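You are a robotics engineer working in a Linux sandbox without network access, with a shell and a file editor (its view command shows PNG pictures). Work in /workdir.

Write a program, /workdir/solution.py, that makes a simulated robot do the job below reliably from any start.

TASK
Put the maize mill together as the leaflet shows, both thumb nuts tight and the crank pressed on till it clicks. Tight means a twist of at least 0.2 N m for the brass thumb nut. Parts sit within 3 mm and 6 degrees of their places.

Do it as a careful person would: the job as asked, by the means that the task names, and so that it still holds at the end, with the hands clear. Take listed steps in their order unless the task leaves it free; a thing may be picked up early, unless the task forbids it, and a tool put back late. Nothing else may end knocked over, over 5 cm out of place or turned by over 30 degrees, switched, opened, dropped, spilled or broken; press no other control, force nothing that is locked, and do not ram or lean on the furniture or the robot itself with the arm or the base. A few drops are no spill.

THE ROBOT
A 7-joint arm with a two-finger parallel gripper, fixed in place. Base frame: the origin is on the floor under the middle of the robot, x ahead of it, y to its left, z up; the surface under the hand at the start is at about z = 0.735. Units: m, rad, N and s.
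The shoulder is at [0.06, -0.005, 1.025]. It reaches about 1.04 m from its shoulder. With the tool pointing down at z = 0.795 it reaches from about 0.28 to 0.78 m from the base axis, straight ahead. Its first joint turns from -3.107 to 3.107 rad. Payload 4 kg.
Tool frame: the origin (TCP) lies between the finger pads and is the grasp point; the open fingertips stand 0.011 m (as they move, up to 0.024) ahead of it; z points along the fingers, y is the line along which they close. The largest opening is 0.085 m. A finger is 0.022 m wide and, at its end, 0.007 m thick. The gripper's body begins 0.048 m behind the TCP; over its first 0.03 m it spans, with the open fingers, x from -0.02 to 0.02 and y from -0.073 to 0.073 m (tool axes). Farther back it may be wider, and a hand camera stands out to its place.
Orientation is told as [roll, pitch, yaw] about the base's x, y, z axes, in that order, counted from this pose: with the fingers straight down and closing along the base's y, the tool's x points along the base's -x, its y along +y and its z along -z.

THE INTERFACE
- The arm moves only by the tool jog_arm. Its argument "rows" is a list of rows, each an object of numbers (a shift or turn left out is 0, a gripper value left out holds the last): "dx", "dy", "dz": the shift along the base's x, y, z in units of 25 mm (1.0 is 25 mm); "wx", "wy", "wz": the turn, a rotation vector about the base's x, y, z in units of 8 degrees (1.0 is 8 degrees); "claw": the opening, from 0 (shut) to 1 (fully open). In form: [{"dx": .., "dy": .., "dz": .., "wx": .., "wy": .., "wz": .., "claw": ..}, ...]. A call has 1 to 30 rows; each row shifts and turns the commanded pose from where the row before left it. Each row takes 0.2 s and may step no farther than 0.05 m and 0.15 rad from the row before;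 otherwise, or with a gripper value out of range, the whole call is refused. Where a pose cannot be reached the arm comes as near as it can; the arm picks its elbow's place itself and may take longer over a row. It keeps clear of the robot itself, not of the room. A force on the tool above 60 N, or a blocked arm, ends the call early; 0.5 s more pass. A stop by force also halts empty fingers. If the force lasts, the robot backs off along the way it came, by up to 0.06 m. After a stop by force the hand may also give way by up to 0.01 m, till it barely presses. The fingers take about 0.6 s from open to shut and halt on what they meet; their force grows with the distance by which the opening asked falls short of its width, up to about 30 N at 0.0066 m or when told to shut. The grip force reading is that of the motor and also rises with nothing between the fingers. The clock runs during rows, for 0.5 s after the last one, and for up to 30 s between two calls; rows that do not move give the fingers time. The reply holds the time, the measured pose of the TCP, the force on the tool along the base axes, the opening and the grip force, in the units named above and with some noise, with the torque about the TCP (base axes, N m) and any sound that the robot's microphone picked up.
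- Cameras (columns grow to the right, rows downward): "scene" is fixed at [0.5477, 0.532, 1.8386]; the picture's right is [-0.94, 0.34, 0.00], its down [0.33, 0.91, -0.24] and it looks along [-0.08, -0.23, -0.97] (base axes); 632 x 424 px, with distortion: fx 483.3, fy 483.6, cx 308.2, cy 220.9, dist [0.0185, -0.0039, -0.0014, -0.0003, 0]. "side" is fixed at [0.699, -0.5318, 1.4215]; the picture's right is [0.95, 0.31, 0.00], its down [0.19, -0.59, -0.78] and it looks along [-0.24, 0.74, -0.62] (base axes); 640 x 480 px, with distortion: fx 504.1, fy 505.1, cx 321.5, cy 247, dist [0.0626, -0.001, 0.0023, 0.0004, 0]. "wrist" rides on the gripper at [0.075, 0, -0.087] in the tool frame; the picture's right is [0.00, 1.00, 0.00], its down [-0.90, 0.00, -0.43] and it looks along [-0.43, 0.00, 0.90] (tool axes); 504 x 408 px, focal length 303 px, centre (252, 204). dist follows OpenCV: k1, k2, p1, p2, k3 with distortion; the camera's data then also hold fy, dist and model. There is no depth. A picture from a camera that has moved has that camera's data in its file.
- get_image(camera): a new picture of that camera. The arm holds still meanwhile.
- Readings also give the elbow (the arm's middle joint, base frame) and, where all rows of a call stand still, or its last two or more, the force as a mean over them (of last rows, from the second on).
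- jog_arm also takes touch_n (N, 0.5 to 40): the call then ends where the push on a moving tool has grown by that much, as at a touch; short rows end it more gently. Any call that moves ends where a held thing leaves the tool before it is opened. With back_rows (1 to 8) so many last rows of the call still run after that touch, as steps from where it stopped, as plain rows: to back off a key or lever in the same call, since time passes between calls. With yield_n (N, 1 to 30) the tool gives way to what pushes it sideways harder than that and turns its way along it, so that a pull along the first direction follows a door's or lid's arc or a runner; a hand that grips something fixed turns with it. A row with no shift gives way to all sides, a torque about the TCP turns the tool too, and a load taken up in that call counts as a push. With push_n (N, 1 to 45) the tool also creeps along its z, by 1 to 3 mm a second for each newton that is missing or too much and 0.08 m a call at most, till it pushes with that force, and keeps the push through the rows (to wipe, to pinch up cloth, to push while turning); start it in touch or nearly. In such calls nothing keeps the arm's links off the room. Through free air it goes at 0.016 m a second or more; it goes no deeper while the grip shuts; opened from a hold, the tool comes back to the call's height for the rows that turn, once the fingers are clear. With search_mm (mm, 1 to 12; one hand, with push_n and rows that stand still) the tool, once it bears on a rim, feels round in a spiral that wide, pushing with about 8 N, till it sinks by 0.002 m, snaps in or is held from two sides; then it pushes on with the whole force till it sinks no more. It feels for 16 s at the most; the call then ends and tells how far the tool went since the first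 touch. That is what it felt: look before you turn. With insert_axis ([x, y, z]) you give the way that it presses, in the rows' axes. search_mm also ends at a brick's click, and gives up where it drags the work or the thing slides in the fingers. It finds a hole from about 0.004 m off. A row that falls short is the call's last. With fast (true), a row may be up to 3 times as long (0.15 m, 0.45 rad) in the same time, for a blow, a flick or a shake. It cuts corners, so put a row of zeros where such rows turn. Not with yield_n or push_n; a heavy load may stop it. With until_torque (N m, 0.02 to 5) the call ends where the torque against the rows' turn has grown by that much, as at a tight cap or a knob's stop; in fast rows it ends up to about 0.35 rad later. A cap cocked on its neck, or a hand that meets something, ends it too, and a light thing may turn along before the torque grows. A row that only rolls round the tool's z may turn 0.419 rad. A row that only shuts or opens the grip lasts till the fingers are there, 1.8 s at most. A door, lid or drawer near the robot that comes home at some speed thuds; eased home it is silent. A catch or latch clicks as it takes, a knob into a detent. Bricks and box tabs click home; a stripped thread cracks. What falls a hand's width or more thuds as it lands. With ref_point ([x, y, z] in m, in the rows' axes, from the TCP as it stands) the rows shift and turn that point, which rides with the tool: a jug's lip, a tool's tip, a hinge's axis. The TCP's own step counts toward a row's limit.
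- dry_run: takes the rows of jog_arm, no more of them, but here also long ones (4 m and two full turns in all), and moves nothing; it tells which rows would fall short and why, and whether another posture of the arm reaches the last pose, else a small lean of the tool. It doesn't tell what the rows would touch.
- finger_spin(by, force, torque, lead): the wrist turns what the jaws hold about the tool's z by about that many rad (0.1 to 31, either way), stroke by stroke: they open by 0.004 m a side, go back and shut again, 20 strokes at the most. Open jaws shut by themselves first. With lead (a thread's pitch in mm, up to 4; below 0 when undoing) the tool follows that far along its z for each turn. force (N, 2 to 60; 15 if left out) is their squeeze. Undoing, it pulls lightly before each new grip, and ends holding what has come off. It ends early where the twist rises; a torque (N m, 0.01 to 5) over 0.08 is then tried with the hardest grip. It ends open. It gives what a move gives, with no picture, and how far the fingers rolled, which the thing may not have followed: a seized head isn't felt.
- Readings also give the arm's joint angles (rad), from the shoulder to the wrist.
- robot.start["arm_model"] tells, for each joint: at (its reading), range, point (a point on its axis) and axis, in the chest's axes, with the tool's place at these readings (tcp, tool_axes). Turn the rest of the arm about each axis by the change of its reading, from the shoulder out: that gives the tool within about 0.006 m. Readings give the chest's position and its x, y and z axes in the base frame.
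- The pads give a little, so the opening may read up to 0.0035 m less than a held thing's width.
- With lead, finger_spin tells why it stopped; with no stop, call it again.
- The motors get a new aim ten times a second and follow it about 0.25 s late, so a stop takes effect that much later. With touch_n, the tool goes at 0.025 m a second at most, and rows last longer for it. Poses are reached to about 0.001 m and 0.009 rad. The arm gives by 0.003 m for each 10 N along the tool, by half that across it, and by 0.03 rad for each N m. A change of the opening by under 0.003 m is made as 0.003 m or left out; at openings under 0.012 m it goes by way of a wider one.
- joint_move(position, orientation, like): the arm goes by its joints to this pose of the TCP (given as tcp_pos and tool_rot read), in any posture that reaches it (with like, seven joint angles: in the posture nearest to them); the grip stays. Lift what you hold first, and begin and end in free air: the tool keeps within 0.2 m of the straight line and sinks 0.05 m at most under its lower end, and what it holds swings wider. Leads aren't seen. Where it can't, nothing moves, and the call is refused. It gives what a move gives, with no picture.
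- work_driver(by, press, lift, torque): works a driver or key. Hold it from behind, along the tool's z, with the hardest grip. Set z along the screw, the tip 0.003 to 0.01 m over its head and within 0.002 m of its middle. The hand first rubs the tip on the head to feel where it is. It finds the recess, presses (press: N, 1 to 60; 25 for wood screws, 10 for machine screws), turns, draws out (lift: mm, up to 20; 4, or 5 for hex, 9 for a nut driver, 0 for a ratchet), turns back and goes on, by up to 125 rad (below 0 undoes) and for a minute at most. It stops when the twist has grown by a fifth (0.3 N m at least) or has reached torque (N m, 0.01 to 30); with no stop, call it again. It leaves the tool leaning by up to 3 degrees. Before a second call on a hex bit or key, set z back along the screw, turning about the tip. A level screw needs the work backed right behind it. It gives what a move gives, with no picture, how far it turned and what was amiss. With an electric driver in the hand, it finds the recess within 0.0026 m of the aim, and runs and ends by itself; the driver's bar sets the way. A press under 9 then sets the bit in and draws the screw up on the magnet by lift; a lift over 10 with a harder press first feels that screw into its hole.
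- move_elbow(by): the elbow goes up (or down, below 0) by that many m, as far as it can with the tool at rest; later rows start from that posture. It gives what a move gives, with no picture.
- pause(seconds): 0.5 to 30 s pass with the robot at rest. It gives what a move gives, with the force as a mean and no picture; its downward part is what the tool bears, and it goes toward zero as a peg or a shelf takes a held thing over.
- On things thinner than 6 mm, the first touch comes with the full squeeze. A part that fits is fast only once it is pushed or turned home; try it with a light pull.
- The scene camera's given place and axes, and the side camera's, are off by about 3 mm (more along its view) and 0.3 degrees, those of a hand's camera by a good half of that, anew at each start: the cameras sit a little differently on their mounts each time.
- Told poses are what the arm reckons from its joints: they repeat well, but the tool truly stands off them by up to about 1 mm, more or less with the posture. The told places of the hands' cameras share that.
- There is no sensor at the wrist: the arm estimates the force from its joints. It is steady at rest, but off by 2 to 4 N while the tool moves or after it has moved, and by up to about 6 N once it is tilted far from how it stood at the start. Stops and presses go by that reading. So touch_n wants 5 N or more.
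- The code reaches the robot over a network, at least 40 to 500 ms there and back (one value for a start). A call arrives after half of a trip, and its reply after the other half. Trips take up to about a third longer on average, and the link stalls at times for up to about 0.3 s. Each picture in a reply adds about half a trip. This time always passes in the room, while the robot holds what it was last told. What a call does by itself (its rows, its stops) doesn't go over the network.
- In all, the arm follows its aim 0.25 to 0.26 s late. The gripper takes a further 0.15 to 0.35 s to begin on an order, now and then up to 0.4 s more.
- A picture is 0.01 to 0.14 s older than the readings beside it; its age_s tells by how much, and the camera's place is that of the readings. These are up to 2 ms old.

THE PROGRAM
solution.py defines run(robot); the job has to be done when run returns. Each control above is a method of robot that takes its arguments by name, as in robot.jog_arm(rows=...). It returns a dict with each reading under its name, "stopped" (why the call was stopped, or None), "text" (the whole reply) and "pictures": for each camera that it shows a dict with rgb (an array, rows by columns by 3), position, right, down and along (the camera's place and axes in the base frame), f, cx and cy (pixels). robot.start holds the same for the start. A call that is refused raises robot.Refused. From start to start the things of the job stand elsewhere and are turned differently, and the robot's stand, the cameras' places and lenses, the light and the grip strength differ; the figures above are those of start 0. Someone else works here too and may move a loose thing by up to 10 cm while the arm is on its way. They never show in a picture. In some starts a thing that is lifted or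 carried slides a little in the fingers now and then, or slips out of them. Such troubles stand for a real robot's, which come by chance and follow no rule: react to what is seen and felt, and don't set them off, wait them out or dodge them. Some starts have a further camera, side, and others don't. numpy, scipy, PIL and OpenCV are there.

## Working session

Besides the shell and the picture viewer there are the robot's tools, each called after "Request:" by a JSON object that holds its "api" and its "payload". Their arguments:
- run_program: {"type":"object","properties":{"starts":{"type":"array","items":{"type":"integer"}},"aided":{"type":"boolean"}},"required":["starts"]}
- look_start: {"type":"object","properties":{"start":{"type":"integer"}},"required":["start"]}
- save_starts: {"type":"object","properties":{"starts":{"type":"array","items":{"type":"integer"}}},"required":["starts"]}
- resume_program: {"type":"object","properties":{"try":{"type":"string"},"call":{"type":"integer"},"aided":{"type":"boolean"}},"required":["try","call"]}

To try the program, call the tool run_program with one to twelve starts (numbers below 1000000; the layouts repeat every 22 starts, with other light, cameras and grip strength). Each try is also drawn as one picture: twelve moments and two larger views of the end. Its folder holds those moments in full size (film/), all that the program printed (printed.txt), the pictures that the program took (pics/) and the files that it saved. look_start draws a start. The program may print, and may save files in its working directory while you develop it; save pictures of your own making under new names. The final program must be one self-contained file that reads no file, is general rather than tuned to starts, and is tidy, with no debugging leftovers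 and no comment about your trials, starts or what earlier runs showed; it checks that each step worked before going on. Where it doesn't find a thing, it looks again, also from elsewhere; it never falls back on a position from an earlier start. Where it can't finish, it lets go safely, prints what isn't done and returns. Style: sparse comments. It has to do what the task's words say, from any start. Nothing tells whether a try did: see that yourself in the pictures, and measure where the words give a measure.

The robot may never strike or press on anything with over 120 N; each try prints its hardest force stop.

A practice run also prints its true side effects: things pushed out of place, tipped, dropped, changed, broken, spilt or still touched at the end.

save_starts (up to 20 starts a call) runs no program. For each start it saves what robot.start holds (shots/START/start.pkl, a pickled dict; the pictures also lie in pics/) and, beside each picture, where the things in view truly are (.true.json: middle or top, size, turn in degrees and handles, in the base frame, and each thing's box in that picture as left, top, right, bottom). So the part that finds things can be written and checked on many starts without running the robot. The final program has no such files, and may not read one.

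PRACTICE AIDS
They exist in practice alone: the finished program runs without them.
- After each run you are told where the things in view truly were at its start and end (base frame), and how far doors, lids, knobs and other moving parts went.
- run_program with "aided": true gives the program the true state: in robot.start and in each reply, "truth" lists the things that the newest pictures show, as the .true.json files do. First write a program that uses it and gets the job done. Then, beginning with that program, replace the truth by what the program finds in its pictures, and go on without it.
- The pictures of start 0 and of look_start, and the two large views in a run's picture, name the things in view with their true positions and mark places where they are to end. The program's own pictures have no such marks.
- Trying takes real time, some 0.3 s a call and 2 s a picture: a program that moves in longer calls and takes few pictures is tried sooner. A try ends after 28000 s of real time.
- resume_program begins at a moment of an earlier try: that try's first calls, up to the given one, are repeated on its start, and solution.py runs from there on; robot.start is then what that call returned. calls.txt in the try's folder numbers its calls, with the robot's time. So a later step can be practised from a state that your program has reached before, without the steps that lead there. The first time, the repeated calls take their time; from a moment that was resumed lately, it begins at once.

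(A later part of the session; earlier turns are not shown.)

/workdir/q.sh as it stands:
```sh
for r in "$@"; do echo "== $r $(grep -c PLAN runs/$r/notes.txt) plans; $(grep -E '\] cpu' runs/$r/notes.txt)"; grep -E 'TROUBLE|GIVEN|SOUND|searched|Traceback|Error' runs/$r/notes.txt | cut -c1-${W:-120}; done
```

Request:
{"api": "run_program", "payload": {"starts": [57,58,59,61,62,64,65,66,73,75,78,90]}}

```text
start 57: the program ran to its end; ended at 1076 s after 523 calls; force stops 0; side effects: none; picture: runs/013_start57/film.png
truly, at the start (base frame, m): mill foot middle [0.319, 0.429, 0.843], turned -113.0 degrees; enamel meal cup middle [0.395, 0.621, 0.768], turned -145.0 degrees; mill chamber middle [0.261, 0.71, 0.758], turned -172.0 degrees; grinding ring middle [0.098, 0.527, 0.759], turned -133.0 degrees; mill spindle middle [0.743, 0.203, 0.813], turned -44.0 degrees; grinding cone middle [0.011, 0.546, 0.769], turned 174.0 degrees; mill hopper middle [0.457, 0.233, 0.772], turned -158.0 degrees; mill bridge middle [0.617, 0.142, 0.755], turned 95.0 degrees; short mill pillar middle [0.09, 0.441, 0.775], turned 19.0 degrees; long mill pillar middle [0.201, 0.564, 0.785], turned -44.0 degrees; short mill pillar middle [0.131, 0.418, 0.775], turned 80.0 degrees; long mill pillar middle [0.108, 0.655, 0.785], turned -44.0 degrees; mill crank middle [0.425, 0.083, 0.751], turned 146.0 degrees; brass thumb nut middle [0.545, 0.401, 0.751], turned 24.0 degrees; brass thumb nut middle [0.677, 0.237, 0.751], turned 130.0 degrees
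truly, at the end (base frame, m): mill foot middle [0.319, 0.429, 0.843], turned -113.0 degrees; enamel meal cup middle [0.319, 0.428, 0.786], turned -52.0 degrees; mill chamber middle [0.319, 0.429, 0.837], turned -114.0 degrees; grinding ring middle [0.319, 0.427, 0.848], turned -113.0 degrees; mill spindle middle [0.317, 0.479, 0.823], turned -55.0 degrees; grinding cone middle [0.011, 0.546, 0.769], turned 174.0 degrees; mill hopper middle [0.457, 0.233, 0.772], turned -158.0 degrees; mill bridge middle [0.617, 0.142, 0.755], turned 95.0 degrees; short mill pillar middle [0.289, 0.36, 0.792], turned 145.0 degrees; long mill pillar middle [0.201, 0.564, 0.785], turned -44.0 degrees; short mill pillar middle [0.349, 0.497, 0.792], turned -94.0 degrees; long mill pillar middle [0.108, 0.655, 0.785], turned -44.0 degrees; mill crank middle [0.425, 0.083, 0.751], turned 146.0 degrees; brass thumb nut middle [0.545, 0.401, 0.751], turned 24.0 degrees; brass thumb nut middle [0.677, 0.237, 0.751], turned 130.0 degrees; meter cupboard door middle [0.382, 0.876, 1.18], turned to 0.0 degrees (shut 0.0, open 105.0)
truly, parts that move: meter cupboard door turns from 0 (shut) to 105 (open) degrees: 0 at the start, 0 to 0 on the way, 0 at the end
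Stopped: no spindle is to be seen
Not fitted: spindle, cone, hopper, long pillar, long pillar, bridge, nut, nut, crank

start 58: the program ran to its end; ended at 2552 s after 1067 calls; force stops 0; side effects: none; picture: runs/013_start58/film.png
truly, at the start (base frame, m): mill foot middle [0.337, -0.507, 0.843], turned -93.0 degrees; enamel meal cup middle [0.5, -0.353, 0.769], turned -73.0 degrees; mill chamber middle [0.637, -0.626, 0.758], turned -165.0 degrees; grinding ring middle [0.632, -0.339, 0.759], turned 180.0 degrees; mill spindle middle [-0.065, -0.613, 0.813], turned -180.0 degrees; grinding cone middle [0.743, -0.396, 0.769], turned -11.0 degrees; mill hopper middle [0.12, -0.588, 0.772], turned -180.0 degrees; mill bridge middle [0.04, -0.483, 0.755], turned 177.0 degrees; short mill pillar middle [0.341, -0.363, 0.775], turned 170.0 degrees; long mill pillar middle [0.575, -0.493, 0.785], turned -180.0 degrees; short mill pillar middle [0.506, -0.459, 0.775], turned -44.0 degrees; long mill pillar middle [0.705, -0.493, 0.785], turned -180.0 degrees; mill crank middle [0.005, -0.429, 0.756], turned -10.0 degrees; brass thumb nut middle [-0.108, -0.514, 0.751], turned -174.0 degrees; brass thumb nut middle [-0.004, -0.664, 0.748], turned 148.0 degrees
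truly, at the end (base frame, m): mill foot middle [0.337, -0.507, 0.843], turned -93.0 degrees; enamel meal cup middle [0.337, -0.507, 0.786], turned -100.0 degrees; mill chamber middle [0.337, -0.507, 0.837], turned -93.0 degrees; grinding ring middle [0.337, -0.508, 0.848], turned 86.0 degrees; mill spindle middle [0.337, -0.507, 0.892], turned -106.0 degrees; grinding cone middle [0.336, -0.507, 0.862], turned 61.0 degrees; mill hopper middle [0.337, -0.508, 0.879], turned -170.0 degrees; mill bridge middle [0.337, -0.508, 0.926], turned 87.0 degrees; short mill pillar middle [0.342, -0.432, 0.792], turned -165.0 degrees; long mill pillar middle [0.342, -0.432, 0.874], turned 132.0 degrees; short mill pillar middle [0.333, -0.583, 0.792], turned 88.0 degrees; long mill pillar middle [0.333, -0.582, 0.874], turned 122.0 degrees; mill crank middle [0.339, -0.467, 0.968], turned 87.0 degrees; brass thumb nut middle [0.342, -0.432, 0.932], turned 154.0 degrees; brass thumb nut middle [0.333, -0.582, 0.932], turned -113.0 degrees; mill parts board middle [0.32, -0.488, 0.745], turned -180.0 degrees
truly, parts that move: meter cupboard door turns from 0 (shut) to 105 (open) degrees: 0 at the start, 0 to 0 on the way, 0 at the end

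start 59: the program ran to its end; ended at 1393 s after 682 calls; force stops 0; side effects: none; picture: runs/013_start59/film.png
truly, at the start (base frame, m): mill foot middle [0.397, 0.344, 0.843], turned 135.0 degrees; enamel meal cup middle [0.215, 0.315, 0.769], turned 108.0 degrees; mill chamber middle [0.242, 0.669, 0.758], turned -69.0 degrees; grinding ring middle [0.064, 0.403, 0.759], turned 110.0 degrees; mill spindle middle [0.727, 0.14, 0.813], turned -45.0 degrees; grinding cone middle [-0.007, 0.505, 0.769], turned -119.0 degrees; mill hopper middle [0.593, 0.235, 0.772], turned 107.0 degrees; mill bridge middle [0.553, 0.134, 0.755], turned -44.0 degrees; short mill pillar middle [0.276, 0.158, 0.766], turned 123.0 degrees; long mill pillar middle [0.189, 0.508, 0.785], turned -45.0 degrees; short mill pillar middle [0.435, 0.484, 0.775], turned 3.0 degrees; long mill pillar middle [0.097, 0.6, 0.785], turned -45.0 degrees; mill crank middle [0.387, 0.194, 0.756], turned 172.0 degrees; brass thumb nut middle [0.508, -0.042, 0.751], turned -98.0 degrees; brass thumb nut middle [0.525, 0.386, 0.751], turned -27.0 degrees; mill parts board middle [0.366, 0.324, 0.745], turned -45.0 degrees
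truly, at the end (base frame, m): mill foot middle [0.398, 0.344, 0.843], turned 135.0 degrees; enamel meal cup middle [0.398, 0.344, 0.786], turned 103.0 degrees; mill chamber middle [0.397, 0.344, 0.837], turned 135.0 degrees; grinding ring middle [0.398, 0.344, 0.848], turned -46.0 degrees; mill spindle middle [0.399, 0.344, 0.892], turned 31.0 degrees; grinding cone middle [0.398, 0.344, 0.862], turned -90.0 degrees; mill hopper middle [0.397, 0.344, 0.879], turned 167.0 degrees; mill bridge middle [0.398, 0.344, 0.926], turned 135.0 degrees; short mill pillar middle [0.345, 0.397, 0.792], turned -73.0 degrees; long mill pillar middle [0.451, 0.291, 0.874], turned -166.0 degrees; short mill pillar middle [0.451, 0.291, 0.792], turned 154.0 degrees; long mill pillar middle [0.345, 0.396, 0.874], turned 0.0 degrees; mill crank middle [0.427, 0.314, 0.968], turned -45.0 degrees; brass thumb nut middle [0.345, 0.397, 0.932], turned 59.0 degrees; brass thumb nut middle [0.45, 0.29, 0.932], turned 163.0 degrees; mill parts board middle [0.366, 0.324, 0.745], turned -45.0 degrees
truly, parts that move: meter cupboard door turns from 0 (shut) to 105 (open) degrees: 0 at the start, 0 to 0 on the way, 0 at the end

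start 61: the program ran to its end; ended at 2963 s after 860 calls; force stops 0; side effects: none; picture: runs/013_start61/film.png
truly, at the start (base frame, m): mill foot middle [0.574, 0.11, 0.843], turned 4.0 degrees; enamel meal cup middle [0.763, 0.19, 0.769], turned 105.0 degrees; mill chamber middle [0.769, 0.411, 0.758], turned -2.0 degrees; grinding ring middle [0.501, 0.351, 0.759], turned -65.0 degrees; mill spindle middle [0.728, -0.313, 0.813], turned -90.0 degrees; grinding cone middle [0.446, 0.489, 0.769], turned -46.0 degrees; mill hopper middle [0.703, -0.128, 0.772], turned -90.0 degrees; mill bridge middle [0.614, -0.254, 0.755], turned -154.0 degrees; short mill pillar middle [0.496, 0.208, 0.775], turned 52.0 degrees; long mill pillar middle [0.607, 0.326, 0.785], turned -90.0 degrees; short mill pillar middle [0.686, 0.482, 0.775], turned -161.0 degrees; long mill pillar middle [0.606, 0.456, 0.785], turned -90.0 degrees; mill crank middle [0.428, -0.328, 0.752], turned -90.0 degrees; brass thumb nut middle [0.515, -0.03, 0.751], turned 75.0 degrees; brass thumb nut middle [0.526, -0.105, 0.751], turned -19.0 degrees; mill parts board middle [0.602, 0.071, 0.745], turned -90.0 degrees
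truly, at the end (base frame, m): mill foot middle [0.574, 0.11, 0.843], turned 4.0 degrees; enamel meal cup middle [0.574, 0.11, 0.786], turned 34.0 degrees; mill chamber middle [0.574, 0.11, 0.837], turned 5.0 degrees; grinding ring middle [0.574, 0.11, 0.848], turned -175.0 degrees; mill spindle middle [0.574, 0.11, 0.892], turned -85.0 degrees; grinding cone middle [0.574, 0.11, 0.862], turned 34.0 degrees; mill hopper middle [0.574, 0.11, 0.879], turned -55.0 degrees; mill bridge middle [0.574, 0.11, 0.926], turned -175.0 degrees; short mill pillar middle [0.5, 0.104, 0.792], turned 65.0 degrees; long mill pillar middle [0.499, 0.104, 0.874], turned -131.0 degrees; short mill pillar middle [0.65, 0.116, 0.792], turned -157.0 degrees; long mill pillar middle [0.649, 0.115, 0.874], turned -131.0 degrees; mill crank middle [0.426, -0.33, 0.752], turned -88.0 degrees; brass thumb nut middle [0.649, 0.116, 0.939], turned -123.0 degrees; brass thumb nut middle [0.5, 0.104, 0.932], turned 13.0 degrees; mill parts board middle [0.602, 0.071, 0.745], turned -90.0 degrees
truly, parts that move: meter cupboard door turns from 0 (shut) to 105 (open) degrees: 0 at the start, 0 to 0 on the way, 0 at the end
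Stopped: the nut does not come off
Not fitted: nut, crank

start 62: the program ran to its end; ended at 1277 s after 661 calls; force stops 0; side effects: none; picture: runs/013_start62/film.png
truly, at the start (base frame, m): mill foot middle [0.618, 0.018, 0.843], turned -158.0 degrees; enamel meal cup middle [0.493, 0.232, 0.769], turned 169.0 degrees; mill chamber middle [0.698, 0.34, 0.758], turned -86.0 degrees; grinding ring middle [0.471, 0.355, 0.759], turned 32.0 degrees; mill spindle middle [0.713, -0.315, 0.813], turned -90.0 degrees; grinding cone middle [0.47, 0.494, 0.769], turned 150.0 degrees; mill hopper middle [0.714, -0.147, 0.772], turned -179.0 degrees; mill bridge middle [0.604, -0.232, 0.755], turned 90.0 degrees; short mill pillar middle [0.476, -0.025, 0.775], turned -85.0 degrees; long mill pillar middle [0.593, 0.325, 0.785], turned -90.0 degrees; short mill pillar middle [0.702, 0.465, 0.775], turned -133.0 degrees; long mill pillar middle [0.593, 0.455, 0.785], turned -90.0 degrees; mill crank middle [0.5, -0.264, 0.756], turned 87.0 degrees; brass thumb nut middle [0.506, 0.148, 0.751], turned -95.0 degrees; brass thumb nut middle [0.746, -0.355, 0.751], turned -20.0 degrees; mill parts board middle [0.588, 0.07, 0.745], turned -90.0 degrees
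truly, at the end (base frame, m): mill foot middle [0.618, 0.018, 0.843], turned -158.0 degrees; enamel meal cup middle [0.618, 0.018, 0.786], turned 117.0 degrees; mill chamber middle [0.619, 0.018, 0.837], turned -158.0 degrees; grinding ring middle [0.619, 0.019, 0.848], turned 22.0 degrees; mill spindle middle [0.619, 0.018, 0.892], turned -24.0 degrees; grinding cone middle [0.619, 0.018, 0.862], turned 112.0 degrees; mill hopper middle [0.619, 0.018, 0.879], turned -157.0 degrees; mill bridge middle [0.618, 0.018, 0.926], turned -158.0 degrees; short mill pillar middle [0.549, -0.009, 0.792], turned -112.0 degrees; long mill pillar middle [0.548, -0.01, 0.874], turned -99.0 degrees; short mill pillar middle [0.688, 0.046, 0.792], turned 69.0 degrees; long mill pillar middle [0.688, 0.046, 0.874], turned -113.0 degrees; mill crank middle [0.657, 0.034, 0.968], turned 22.0 degrees; brass thumb nut middle [0.548, -0.01, 0.932], turned -111.0 degrees; brass thumb nut middle [0.688, 0.046, 0.932], turned -76.0 degrees; mill parts board middle [0.588, 0.07, 0.745], turned -90.0 degrees
truly, parts that move: meter cupboard door turns from 0 (shut) to 105 (open) degrees: 0 at the start, 0 to 0 on the way, 0 at the end

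start 64: the program ran to its end; ended at 1443 s after 721 calls; force stops 0; side effects: none; picture: runs/013_start64/film.png
truly, at the start (base frame, m): mill foot middle [0.31, 0.479, 0.843], turned -45.0 degrees; enamel meal cup middle [0.329, 0.648, 0.769], turned 66.0 degrees; mill chamber middle [0.199, 0.82, 0.755], turned -50.0 degrees; grinding ring middle [0.063, 0.562, 0.759], turned 64.0 degrees; mill spindle middle [0.656, 0.282, 0.813], turned -45.0 degrees; grinding cone middle [-0.05, 0.678, 0.769], turned -134.0 degrees; mill hopper middle [0.561, 0.386, 0.772], turned 127.0 degrees; mill bridge middle [0.49, 0.264, 0.755], turned -48.0 degrees; short mill pillar middle [0.027, 0.478, 0.766], turned 170.0 degrees; long mill pillar middle [0.119, 0.649, 0.785], turned -45.0 degrees; short mill pillar middle [0.39, 0.556, 0.775], turned -155.0 degrees; long mill pillar middle [0.027, 0.741, 0.785], turned -45.0 degrees; mill crank middle [0.514, 0.11, 0.756], turned 59.0 degrees; brass thumb nut middle [0.076, 0.457, 0.751], turned -20.0 degrees; brass thumb nut middle [0.203, 0.377, 0.751], turned -174.0 degrees
truly, at the end (base frame, m): mill foot middle [0.31, 0.479, 0.843], turned -45.0 degrees; enamel meal cup middle [0.31, 0.479, 0.786], turned 172.0 degrees; mill chamber middle [0.309, 0.48, 0.837], turned 135.0 degrees; grinding ring middle [0.309, 0.48, 0.848], turned 136.0 degrees; mill spindle middle [0.31, 0.479, 0.892], turned -30.0 degrees; grinding cone middle [0.31, 0.479, 0.862], turned -119.0 degrees; mill hopper middle [0.309, 0.478, 0.879], turned 172.0 degrees; mill bridge middle [0.31, 0.479, 0.926], turned 135.0 degrees; short mill pillar middle [0.257, 0.533, 0.792], turned 164.0 degrees; long mill pillar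 middle [0.257, 0.532, 0.874], turned 0.0 degrees; short mill pillar middle [0.363, 0.427, 0.792], turned -154.0 degrees; long mill pillar middle [0.362, 0.426, 0.874], turned 0.0 degrees; mill crank middle [0.339, 0.449, 0.967], turned -46.0 degrees; brass thumb nut middle [0.257, 0.532, 0.932], turned -55.0 degrees; brass thumb nut middle [0.363, 0.426, 0.932], turned 167.0 degrees; mill parts board middle [0.296, 0.465, 0.745], turned -45.0 degrees
truly, parts that move: meter cupboard door turns from 0 (shut) to 105 (open) degrees: 0 at the start, 0 to 0 on the way, 0 at the end

start 65: the program ran to its end; ended at 2380 s after 1091 calls; force stops 0; side effects: none; picture: runs/013_start65/film.png
truly, at the start (base frame, m): mill foot middle [0.351, 0.444, 0.843], turned -142.0 degrees; enamel meal cup middle [0.248, 0.295, 0.769], turned 176.0 degrees; mill chamber middle [0.187, 0.747, 0.758], turned 97.0 degrees; grinding ring middle [0.081, 0.492, 0.759], turned 130.0 degrees; mill spindle middle [0.727, 0.211, 0.813], turned -45.0 degrees; grinding cone middle [0.002, 0.572, 0.769], turned 148.0 degrees; mill hopper middle [0.646, 0.282, 0.772], turned -173.0 degrees; mill bridge middle [0.561, 0.193, 0.755], turned -48.0 degrees; short mill pillar middle [0.115, 0.378, 0.766], turned 124.0 degrees; long mill pillar middle [0.189, 0.578, 0.785], turned -45.0 degrees; short mill pillar middle [0.19, 0.426, 0.775], turned -50.0 degrees; long mill pillar middle [0.097, 0.67, 0.785], turned -45.0 degrees; mill crank middle [0.477, 0.057, 0.752], turned -137.0 degrees; brass thumb nut middle [0.666, 0.074, 0.747], turned -89.0 degrees; brass thumb nut middle [0.808, 0.213, 0.742], turned 93.0 degrees; mill parts board middle [0.366, 0.395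, 0.745], turned -45.0 degrees
truly, at the end (base frame, m): mill foot middle [0.351, 0.444, 0.843], turned -142.0 degrees; enamel meal cup middle [0.35, 0.445, 0.786], turned 140.0 degrees; mill chamber middle [0.351, 0.444, 0.837], turned 38.0 degrees; grinding ring middle [0.351, 0.444, 0.848], turned 39.0 degrees; mill spindle middle [0.352, 0.444, 0.892], turned -36.0 degrees; grinding cone middle [0.352, 0.444, 0.862], turned -84.0 degrees; mill hopper middle [0.351, 0.444, 0.879], turned -150.0 degrees; mill bridge middle [0.351, 0.444, 0.926], turned 38.0 degrees; short mill pillar middle [0.292, 0.398, 0.792], turned 163.0 degrees; long mill pillar middle [0.291, 0.397, 0.874], turned -88.0 degrees; short mill pillar middle [0.41, 0.49, 0.792], turned 96.0 degrees; long mill pillar middle [0.409, 0.49, 0.874], turned 83.0 degrees; mill crank middle [0.383, 0.47, 0.968], turned 38.0 degrees; brass thumb nut middle [0.409, 0.491, 0.932], turned 57.0 degrees; brass thumb nut middle [0.292, 0.398, 0.932], turned 180.0 degrees; mill parts board middle [0.366, 0.395, 0.745], turned -45.0 degrees
truly, parts that move: meter cupboard door turns from 0 (shut) to 105 (open) degrees: 0 at the start, 0 to 0 on the way, 0 at the end

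start 66: the program ran to its end; ended at 1346 s after 700 calls; force stops 0; side effects: none; picture: runs/013_start66/film.png
truly, at the start (base frame, m): mill foot middle [0.471, 0.282, 0.843], turned -129.0 degrees; enamel meal cup middle [0.342, 0.45, 0.769], turned -60.0 degrees; mill chamber middle [0.292, 0.614, 0.758], turned -167.0 degrees; grinding ring middle [0.1, 0.39, 0.759], turned 88.0 degrees; mill spindle middle [0.768, 0.098, 0.813], turned -45.0 degrees; grinding cone middle [0.037, 0.502, 0.769], turned -25.0 degrees; mill hopper middle [0.619, 0.21, 0.772], turned -45.0 degrees; mill bridge middle [0.602, 0.079, 0.755], turned -48.0 degrees; short mill pillar middle [0.356, 0.136, 0.775], turned -60.0 degrees; long mill pillar middle [0.228, 0.461, 0.785], turned -45.0 degrees; short mill pillar middle [0.136, 0.605, 0.775], turned -92.0 degrees; long mill pillar middle [0.135, 0.553, 0.785], turned -45.0 degrees; mill crank middle [0.63, -0.09, 0.756], turned 53.0 degrees; brass thumb nut middle [0.319, 0.215, 0.751], turned 139.0 degrees; brass thumb nut middle [0.261, 0.207, 0.751], turned 48.0 degrees; mill parts board middle [0.406, 0.279, 0.745], turned -45.0 degrees
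truly, at the end (base frame, m): mill foot middle [0.471, 0.282, 0.843], turned -129.0 degrees; enamel meal cup middle [0.471, 0.282, 0.786], turned -24.0 degrees; mill chamber middle [0.471, 0.282, 0.837], turned 51.0 degrees; grinding ring middle [0.472, 0.282, 0.848], turned 51.0 degrees; mill spindle middle [0.47, 0.282, 0.892], turned 7.0 degrees; grinding cone middle [0.47, 0.282, 0.862], turned -48.0 degrees; mill hopper middle [0.472, 0.282, 0.879], turned -24.0 degrees; mill bridge middle [0.471, 0.282, 0.926], turned 51.0 degrees; short mill pillar middle [0.424, 0.224, 0.792], turned -115.0 degrees; long mill pillar middle [0.517, 0.34, 0.874], turned -83.0 degrees; short mill pillar middle [0.518, 0.34, 0.792], turned -145.0 degrees; long mill pillar middle [0.425, 0.224, 0.874], turned -69.0 degrees; mill crank middle [0.445, 0.25, 0.968], turned -128.0 degrees; brass thumb nut middle [0.424, 0.224, 0.932], turned 95.0 degrees; brass thumb nut middle [0.518, 0.341, 0.932], turned -61.0 degrees; mill parts board middle [0.406, 0.279, 0.745], turned -45.0 degrees
truly, parts that move: meter cupboard door turns from 0 (shut) to 105 (open) degrees: 0 at the start, 0 to 0 on the way, 0 at the end

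start 73: the program ran to its end; ended at 1679 s after 935 calls; force stops 0; side effects: none; picture: runs/013_start73/film.png
truly, at the start (base frame, m): mill foot middle [0.396, 0.384, 0.843], turned -45.0 degrees; enamel meal cup middle [0.177, 0.434, 0.769], turned -45.0 degrees; mill chamber middle [0.271, 0.696, 0.758], turned 176.0 degrees; grinding ring middle [0.114, 0.498, 0.759], turned -20.0 degrees; mill spindle middle [0.742, 0.184, 0.813], turned -45.0 degrees; grinding cone middle [0.023, 0.518, 0.769], turned -151.0 degrees; mill hopper middle [0.643, 0.263, 0.772], turned 55.0 degrees; mill bridge middle [0.576, 0.167, 0.755], turned -48.0 degrees; short mill pillar middle [0.307, 0.217, 0.775], turned 99.0 degrees; long mill pillar middle [0.206, 0.554, 0.785], turned -45.0 degrees; short mill pillar middle [0.316, 0.576, 0.775], turned 174.0 degrees; long mill pillar middle [0.115, 0.647, 0.785], turned -45.0 degrees; mill crank middle [0.438, 0.101, 0.753], turned -97.0 degrees; brass thumb nut middle [0.724, 0.133, 0.751], turned -79.0 degrees; brass thumb nut middle [0.383, 0.278, 0.751], turned 146.0 degrees
truly, at the end (base frame, m): mill foot middle [0.396, 0.384, 0.843], turned -45.0 degrees; enamel meal cup middle [0.397, 0.384, 0.786], turned -53.0 degrees; mill chamber middle [0.396, 0.384, 0.837], turned 134.0 degrees; grinding ring middle [0.397, 0.384, 0.848], turned -45.0 degrees; mill spindle middle [0.397, 0.383, 0.892], turned 30.0 degrees; grinding cone middle [0.396, 0.384, 0.862], turned -135.0 degrees; mill hopper middle [0.396, 0.384, 0.879], turned 99.0 degrees; mill bridge middle [0.397, 0.384, 0.926], turned 135.0 degrees; short mill pillar middle [0.344, 0.437, 0.792], turned -81.0 degrees; long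 mill pillar middle [0.344, 0.437, 0.874], turned 14.0 degrees; short mill pillar middle [0.45, 0.33, 0.792], turned 145.0 degrees; long mill pillar middle [0.449, 0.331, 0.874], turned -180.0 degrees; mill crank middle [0.426, 0.354, 0.967], turned -45.0 degrees; brass thumb nut middle [0.344, 0.437, 0.932], turned -24.0 degrees; brass thumb nut middle [0.449, 0.331, 0.932], turned -161.0 degrees; mill parts board middle [0.382, 0.37, 0.745], turned -45.0 degrees
truly, parts that move: meter cupboard door turns from 0 (shut) to 105 (open) degrees: 0 at the start, 0 to 0 on the way, 0 at the end

start 75: the program ran to its end; ended at 1579 s after 646 calls; force stops 0; side effects: none; picture: runs/013_start75/film.png
truly, at the start (base frame, m): mill foot middle [0.412, 0.433, 0.843], turned -42.0 degrees; enamel meal cup middle [0.381, 0.278, 0.769], turned -164.0 degrees; mill chamber middle [0.356, 0.748, 0.757], turned -16.0 degrees; grinding ring middle [0.178, 0.529, 0.759], turned -20.0 degrees; mill spindle middle [0.808, 0.221, 0.813], turned -45.0 degrees; grinding cone middle [0.058, 0.593, 0.769], turned 102.0 degrees; mill hopper middle [0.619, 0.373, 0.772], turned -134.0 degrees; mill bridge middle [0.709, 0.136, 0.755], turned -84.0 degrees; short mill pillar middle [0.052, 0.515, 0.766], turned -147.0 degrees; long mill pillar middle [0.269, 0.586, 0.785], turned -45.0 degrees; short mill pillar middle [0.443, 0.636, 0.775], turned -168.0 degrees; long mill pillar middle [0.177, 0.678, 0.785], turned -45.0 degrees; mill crank middle [0.584, 0.264, 0.756], turned -48.0 degrees; brass thumb nut middle [0.65, 0.019, 0.751], turned 136.0 degrees; brass thumb nut middle [0.559, 0.499, 0.751], turned 168.0 degrees; mill parts board middle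 [0.447, 0.403, 0.745], turned -45.0 degrees
truly, at the end (base frame, m): mill foot middle [0.412, 0.433, 0.843], turned -42.0 degrees; enamel meal cup middle [0.411, 0.433, 0.786], turned 137.0 degrees; mill chamber middle [0.412, 0.433, 0.837], turned -42.0 degrees; grinding ring middle [0.413, 0.433, 0.848], turned -42.0 degrees; mill spindle middle [0.413, 0.433, 0.892], turned 33.0 degrees; grinding cone middle [0.413, 0.434, 0.862], turned 135.0 degrees; mill hopper middle [0.413, 0.433, 0.879], turned -147.0 degrees; mill bridge middle [0.413, 0.433, 0.926], turned -42.0 degrees; short mill pillar middle [0.356, 0.483, 0.792], turned -158.0 degrees; long mill pillar middle [0.357, 0.482, 0.874], turned 18.0 degrees; short mill pillar middle [0.468, 0.382, 0.792], turned -165.0 degrees; long mill pillar middle [0.468, 0.383, 0.874], turned -12.0 degrees; mill crank middle [0.444, 0.405, 0.967], turned -42.0 degrees; brass thumb nut middle [0.356, 0.483, 0.932], turned -165.0 degrees; brass thumb nut middle [0.468, 0.383, 0.932], turned 149.0 degrees; mill parts board middle [0.447, 0.403, 0.745], turned -45.0 degrees
truly, parts that move: meter cupboard door turns from 0 (shut) to 105 (open) degrees: 0 at the start, 0 to 0 on the way, 0 at the end

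start 78: the program ran to its end; ended at 1457 s after 764 calls; force stops 0; side effects: none; picture: runs/013_start78/film.png
truly, at the start (base frame, m): mill foot middle [0.337, -0.308, 0.843], turned 149.0 degrees; enamel meal cup middle [0.423, -0.126, 0.769], turned -135.0 degrees; mill chamber middle [0.729, -0.205, 0.758], turned 147.0 degrees; grinding ring middle [0.482, -0.024, 0.759], turned -129.0 degrees; mill spindle middle [0.175, -0.692, 0.813], turned -135.0 degrees; grinding cone middle [0.543, 0.054, 0.769], turned 60.0 degrees; mill hopper middle [0.305, -0.578, 0.772], turned -45.0 degrees; mill bridge middle [0.158, -0.525, 0.755], turned -138.0 degrees; short mill pillar middle [0.507, -0.419, 0.775], turned 178.0 degrees; long mill pillar middle [0.543, -0.154, 0.785], turned -135.0 degrees; short mill pillar middle [0.342, -0.163, 0.775], turned -124.0 degrees; long mill pillar middle [0.635, -0.062, 0.785], turned -135.0 degrees; mill crank middle [0.015, -0.559, 0.756], turned -93.0 degrees; brass thumb nut middle [0.313, -0.12, 0.744], turned -103.0 degrees; brass thumb nut middle [0.465, -0.475, 0.748], turned 140.0 degrees; mill parts board middle [0.359, -0.331, 0.745], turned -135.0 degrees
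truly, at the end (base frame, m): mill foot middle [0.337, -0.308, 0.843], turned 150.0 degrees; enamel meal cup middle [0.337, -0.307, 0.786], turned 159.0 degrees; mill chamber middle [0.337, -0.307, 0.837], turned 150.0 degrees; grinding ring middle [0.336, -0.308, 0.848], turned 149.0 degrees; mill spindle middle [0.337, -0.307, 0.892], turned -60.0 degrees; grinding cone middle [0.337, -0.307, 0.862], turned -135.0 degrees; mill hopper middle [0.337, -0.307, 0.879], turned -15.0 degrees; mill bridge middle [0.337, -0.307, 0.926], turned -30.0 degrees; short mill pillar middle [0.401, -0.346, 0.792], turned 163.0 degrees; long mill pillar middle [0.401, -0.345, 0.874], turned -150.0 degrees; short mill pillar middle [0.272, -0.27, 0.792], turned 41.0 degrees; long mill pillar middle [0.272, -0.269, 0.874], turned -165.0 degrees; mill crank middle [0.301, -0.286, 0.968], turned 149.0 degrees; brass thumb nut middle [0.272, -0.27, 0.932], turned -51.0 degrees; brass thumb nut middle [0.402, -0.345, 0.932], turned 9.0 degrees; mill parts board middle [0.359, -0.331, 0.745], turned -135.0 degrees
truly, parts that move: meter cupboard door turns from 0 (shut) to 105 (open) degrees: 0 at the start, 0 to 0 on the way, 0 at the end

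start 90: the program ran to its end; ended at 1670 s after 751 calls; force stops 0; side effects: none; picture: runs/013_start90/film.png
truly, at the start (base frame, m): mill foot middle [0.322, 0.409, 0.843], turned -57.0 degrees; enamel meal cup middle [0.102, 0.441, 0.769], turned -81.0 degrees; mill chamber middle [0.27, 0.753, 0.757], turned 63.0 degrees; grinding ring middle [0.024, 0.535, 0.759], turned 45.0 degrees; mill spindle middle [0.692, 0.246, 0.813], turned -45.0 degrees; grinding cone middle [0.006, 0.605, 0.769], turned 122.0 degrees; mill hopper middle [0.462, 0.262, 0.772], turned 45.0 degrees; mill bridge middle [0.57, 0.174, 0.755], turned -164.0 degrees; short mill pillar middle [0.078, 0.84, 0.745], turned -140.0 degrees; long mill pillar middle [0.154, 0.614, 0.785], turned -45.0 degrees; short mill pillar middle [-0.034, 0.723, 0.745], turned -131.0 degrees; long mill pillar middle [0.062, 0.706, 0.785], turned -45.0 degrees; mill crank middle [0.27, 0.24, 0.753], turned -57.0 degrees; brass thumb nut middle [0.592, 0.061, 0.742], turned 44.0 degrees; brass thumb nut middle [0.639, 0.327, 0.751], turned 149.0 degrees; mill parts board middle [0.331, 0.43, 0.745], turned -45.0 degrees
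truly, at the end (base frame, m): mill foot middle [0.323, 0.409, 0.843], turned -57.0 degrees; enamel meal cup middle [0.323, 0.409, 0.786], turned -104.0 degrees; mill chamber middle [0.323, 0.409, 0.837], turned 123.0 degrees; grinding ring middle [0.323, 0.409, 0.848], turned -61.0 degrees; mill spindle middle [0.324, 0.409, 0.892], turned 32.0 degrees; grinding cone middle [0.324, 0.409, 0.862], turned 142.0 degrees; mill hopper middle [0.324, 0.409, 0.879], turned 123.0 degrees; mill bridge middle [0.323, 0.409, 0.926], turned -57.0 degrees; short mill pillar middle [0.363, 0.345, 0.792], turned 3.0 degrees; long mill pillar middle [0.363, 0.346, 0.874], turned 3.0 degrees; short mill pillar middle [0.282, 0.472, 0.792], turned -46.0 degrees; long mill pillar middle [0.282, 0.472, 0.874], turned -12.0 degrees; mill crank middle [0.346, 0.374, 0.968], turned -57.0 degrees; brass thumb nut middle [0.282, 0.472, 0.932], turned 177.0 degrees; brass thumb nut middle [0.363, 0.346, 0.932], turned -81.0 degrees; mill parts board middle [0.331, 0.43, 0.745], turned -45.0 degrees
truly, parts that move: meter cupboard door turns from 0 (shut) to 105 (open) degrees: 0 at the start, 0 to 0 on the way, 0 at the end
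```

```bash
cd /workdir && ls && wc -l src/* && sh q.sh 013_start57 013_start61
```

```text
build.sh
dev.py
exp1.py
exp2.py
geo.py
lib.py
mkworld.py
mont.py
nt.sh
o1.txt
o2.txt
pics
q.sh
runs
shots
show.py
slips.py
solution.py
src
src_bak1
src_bak2
st.py
start0
summ.py
t1.py
t_all.py
t_board.py
t_find.py
t_fing.py
t_geo.py
t_geo2.py
t_hand.py
t_null.py
t_nut.py
t_plan.py
t_tc.py
t_top.py
t_way.py
t_why.py
truth.py
tune.py
v
worlds
  248 src/10_geom.py
   38 src/20_parts.py
  150 src/25_kinds.py
  161 src/30_view.py
  264 src/35_find.py
  152 src/40_arm.py
  252 src/50_plan.py
  477 src/60_job.py
 1742 total
== 013_start57 6 plans; [523] cpu 121.58
[287] TROUBLE the spindle does not sit at its place
[333] TROUBLE no spindle is to be seen
[380] TROUBLE no spindle is to be seen
[427] TROUBLE no spindle is to be seen
[474] TROUBLE no spindle is to be seen
[521] TROUBLE no spindle is to be seen
[521] GIVEN UP no spindle is to be seen
== 013_start61 23 plans; [860] cpu 106.43
[307] SOUND ['heard: thud']
[307] TROUBLE the cone slipped out of the fingers
[479] TROUBLE the long pillar slipped out of the fingers
[711] TROUBLE the nut does not sit at its place
[740] TROUBLE the nut does not come off
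[768] TROUBLE the nut does not come off
[800] TROUBLE the nut does not come off
[829] TROUBLE the nut does not come off
[856] TROUBLE the nut does not come off
[856] GIVEN UP the nut does not come off
```

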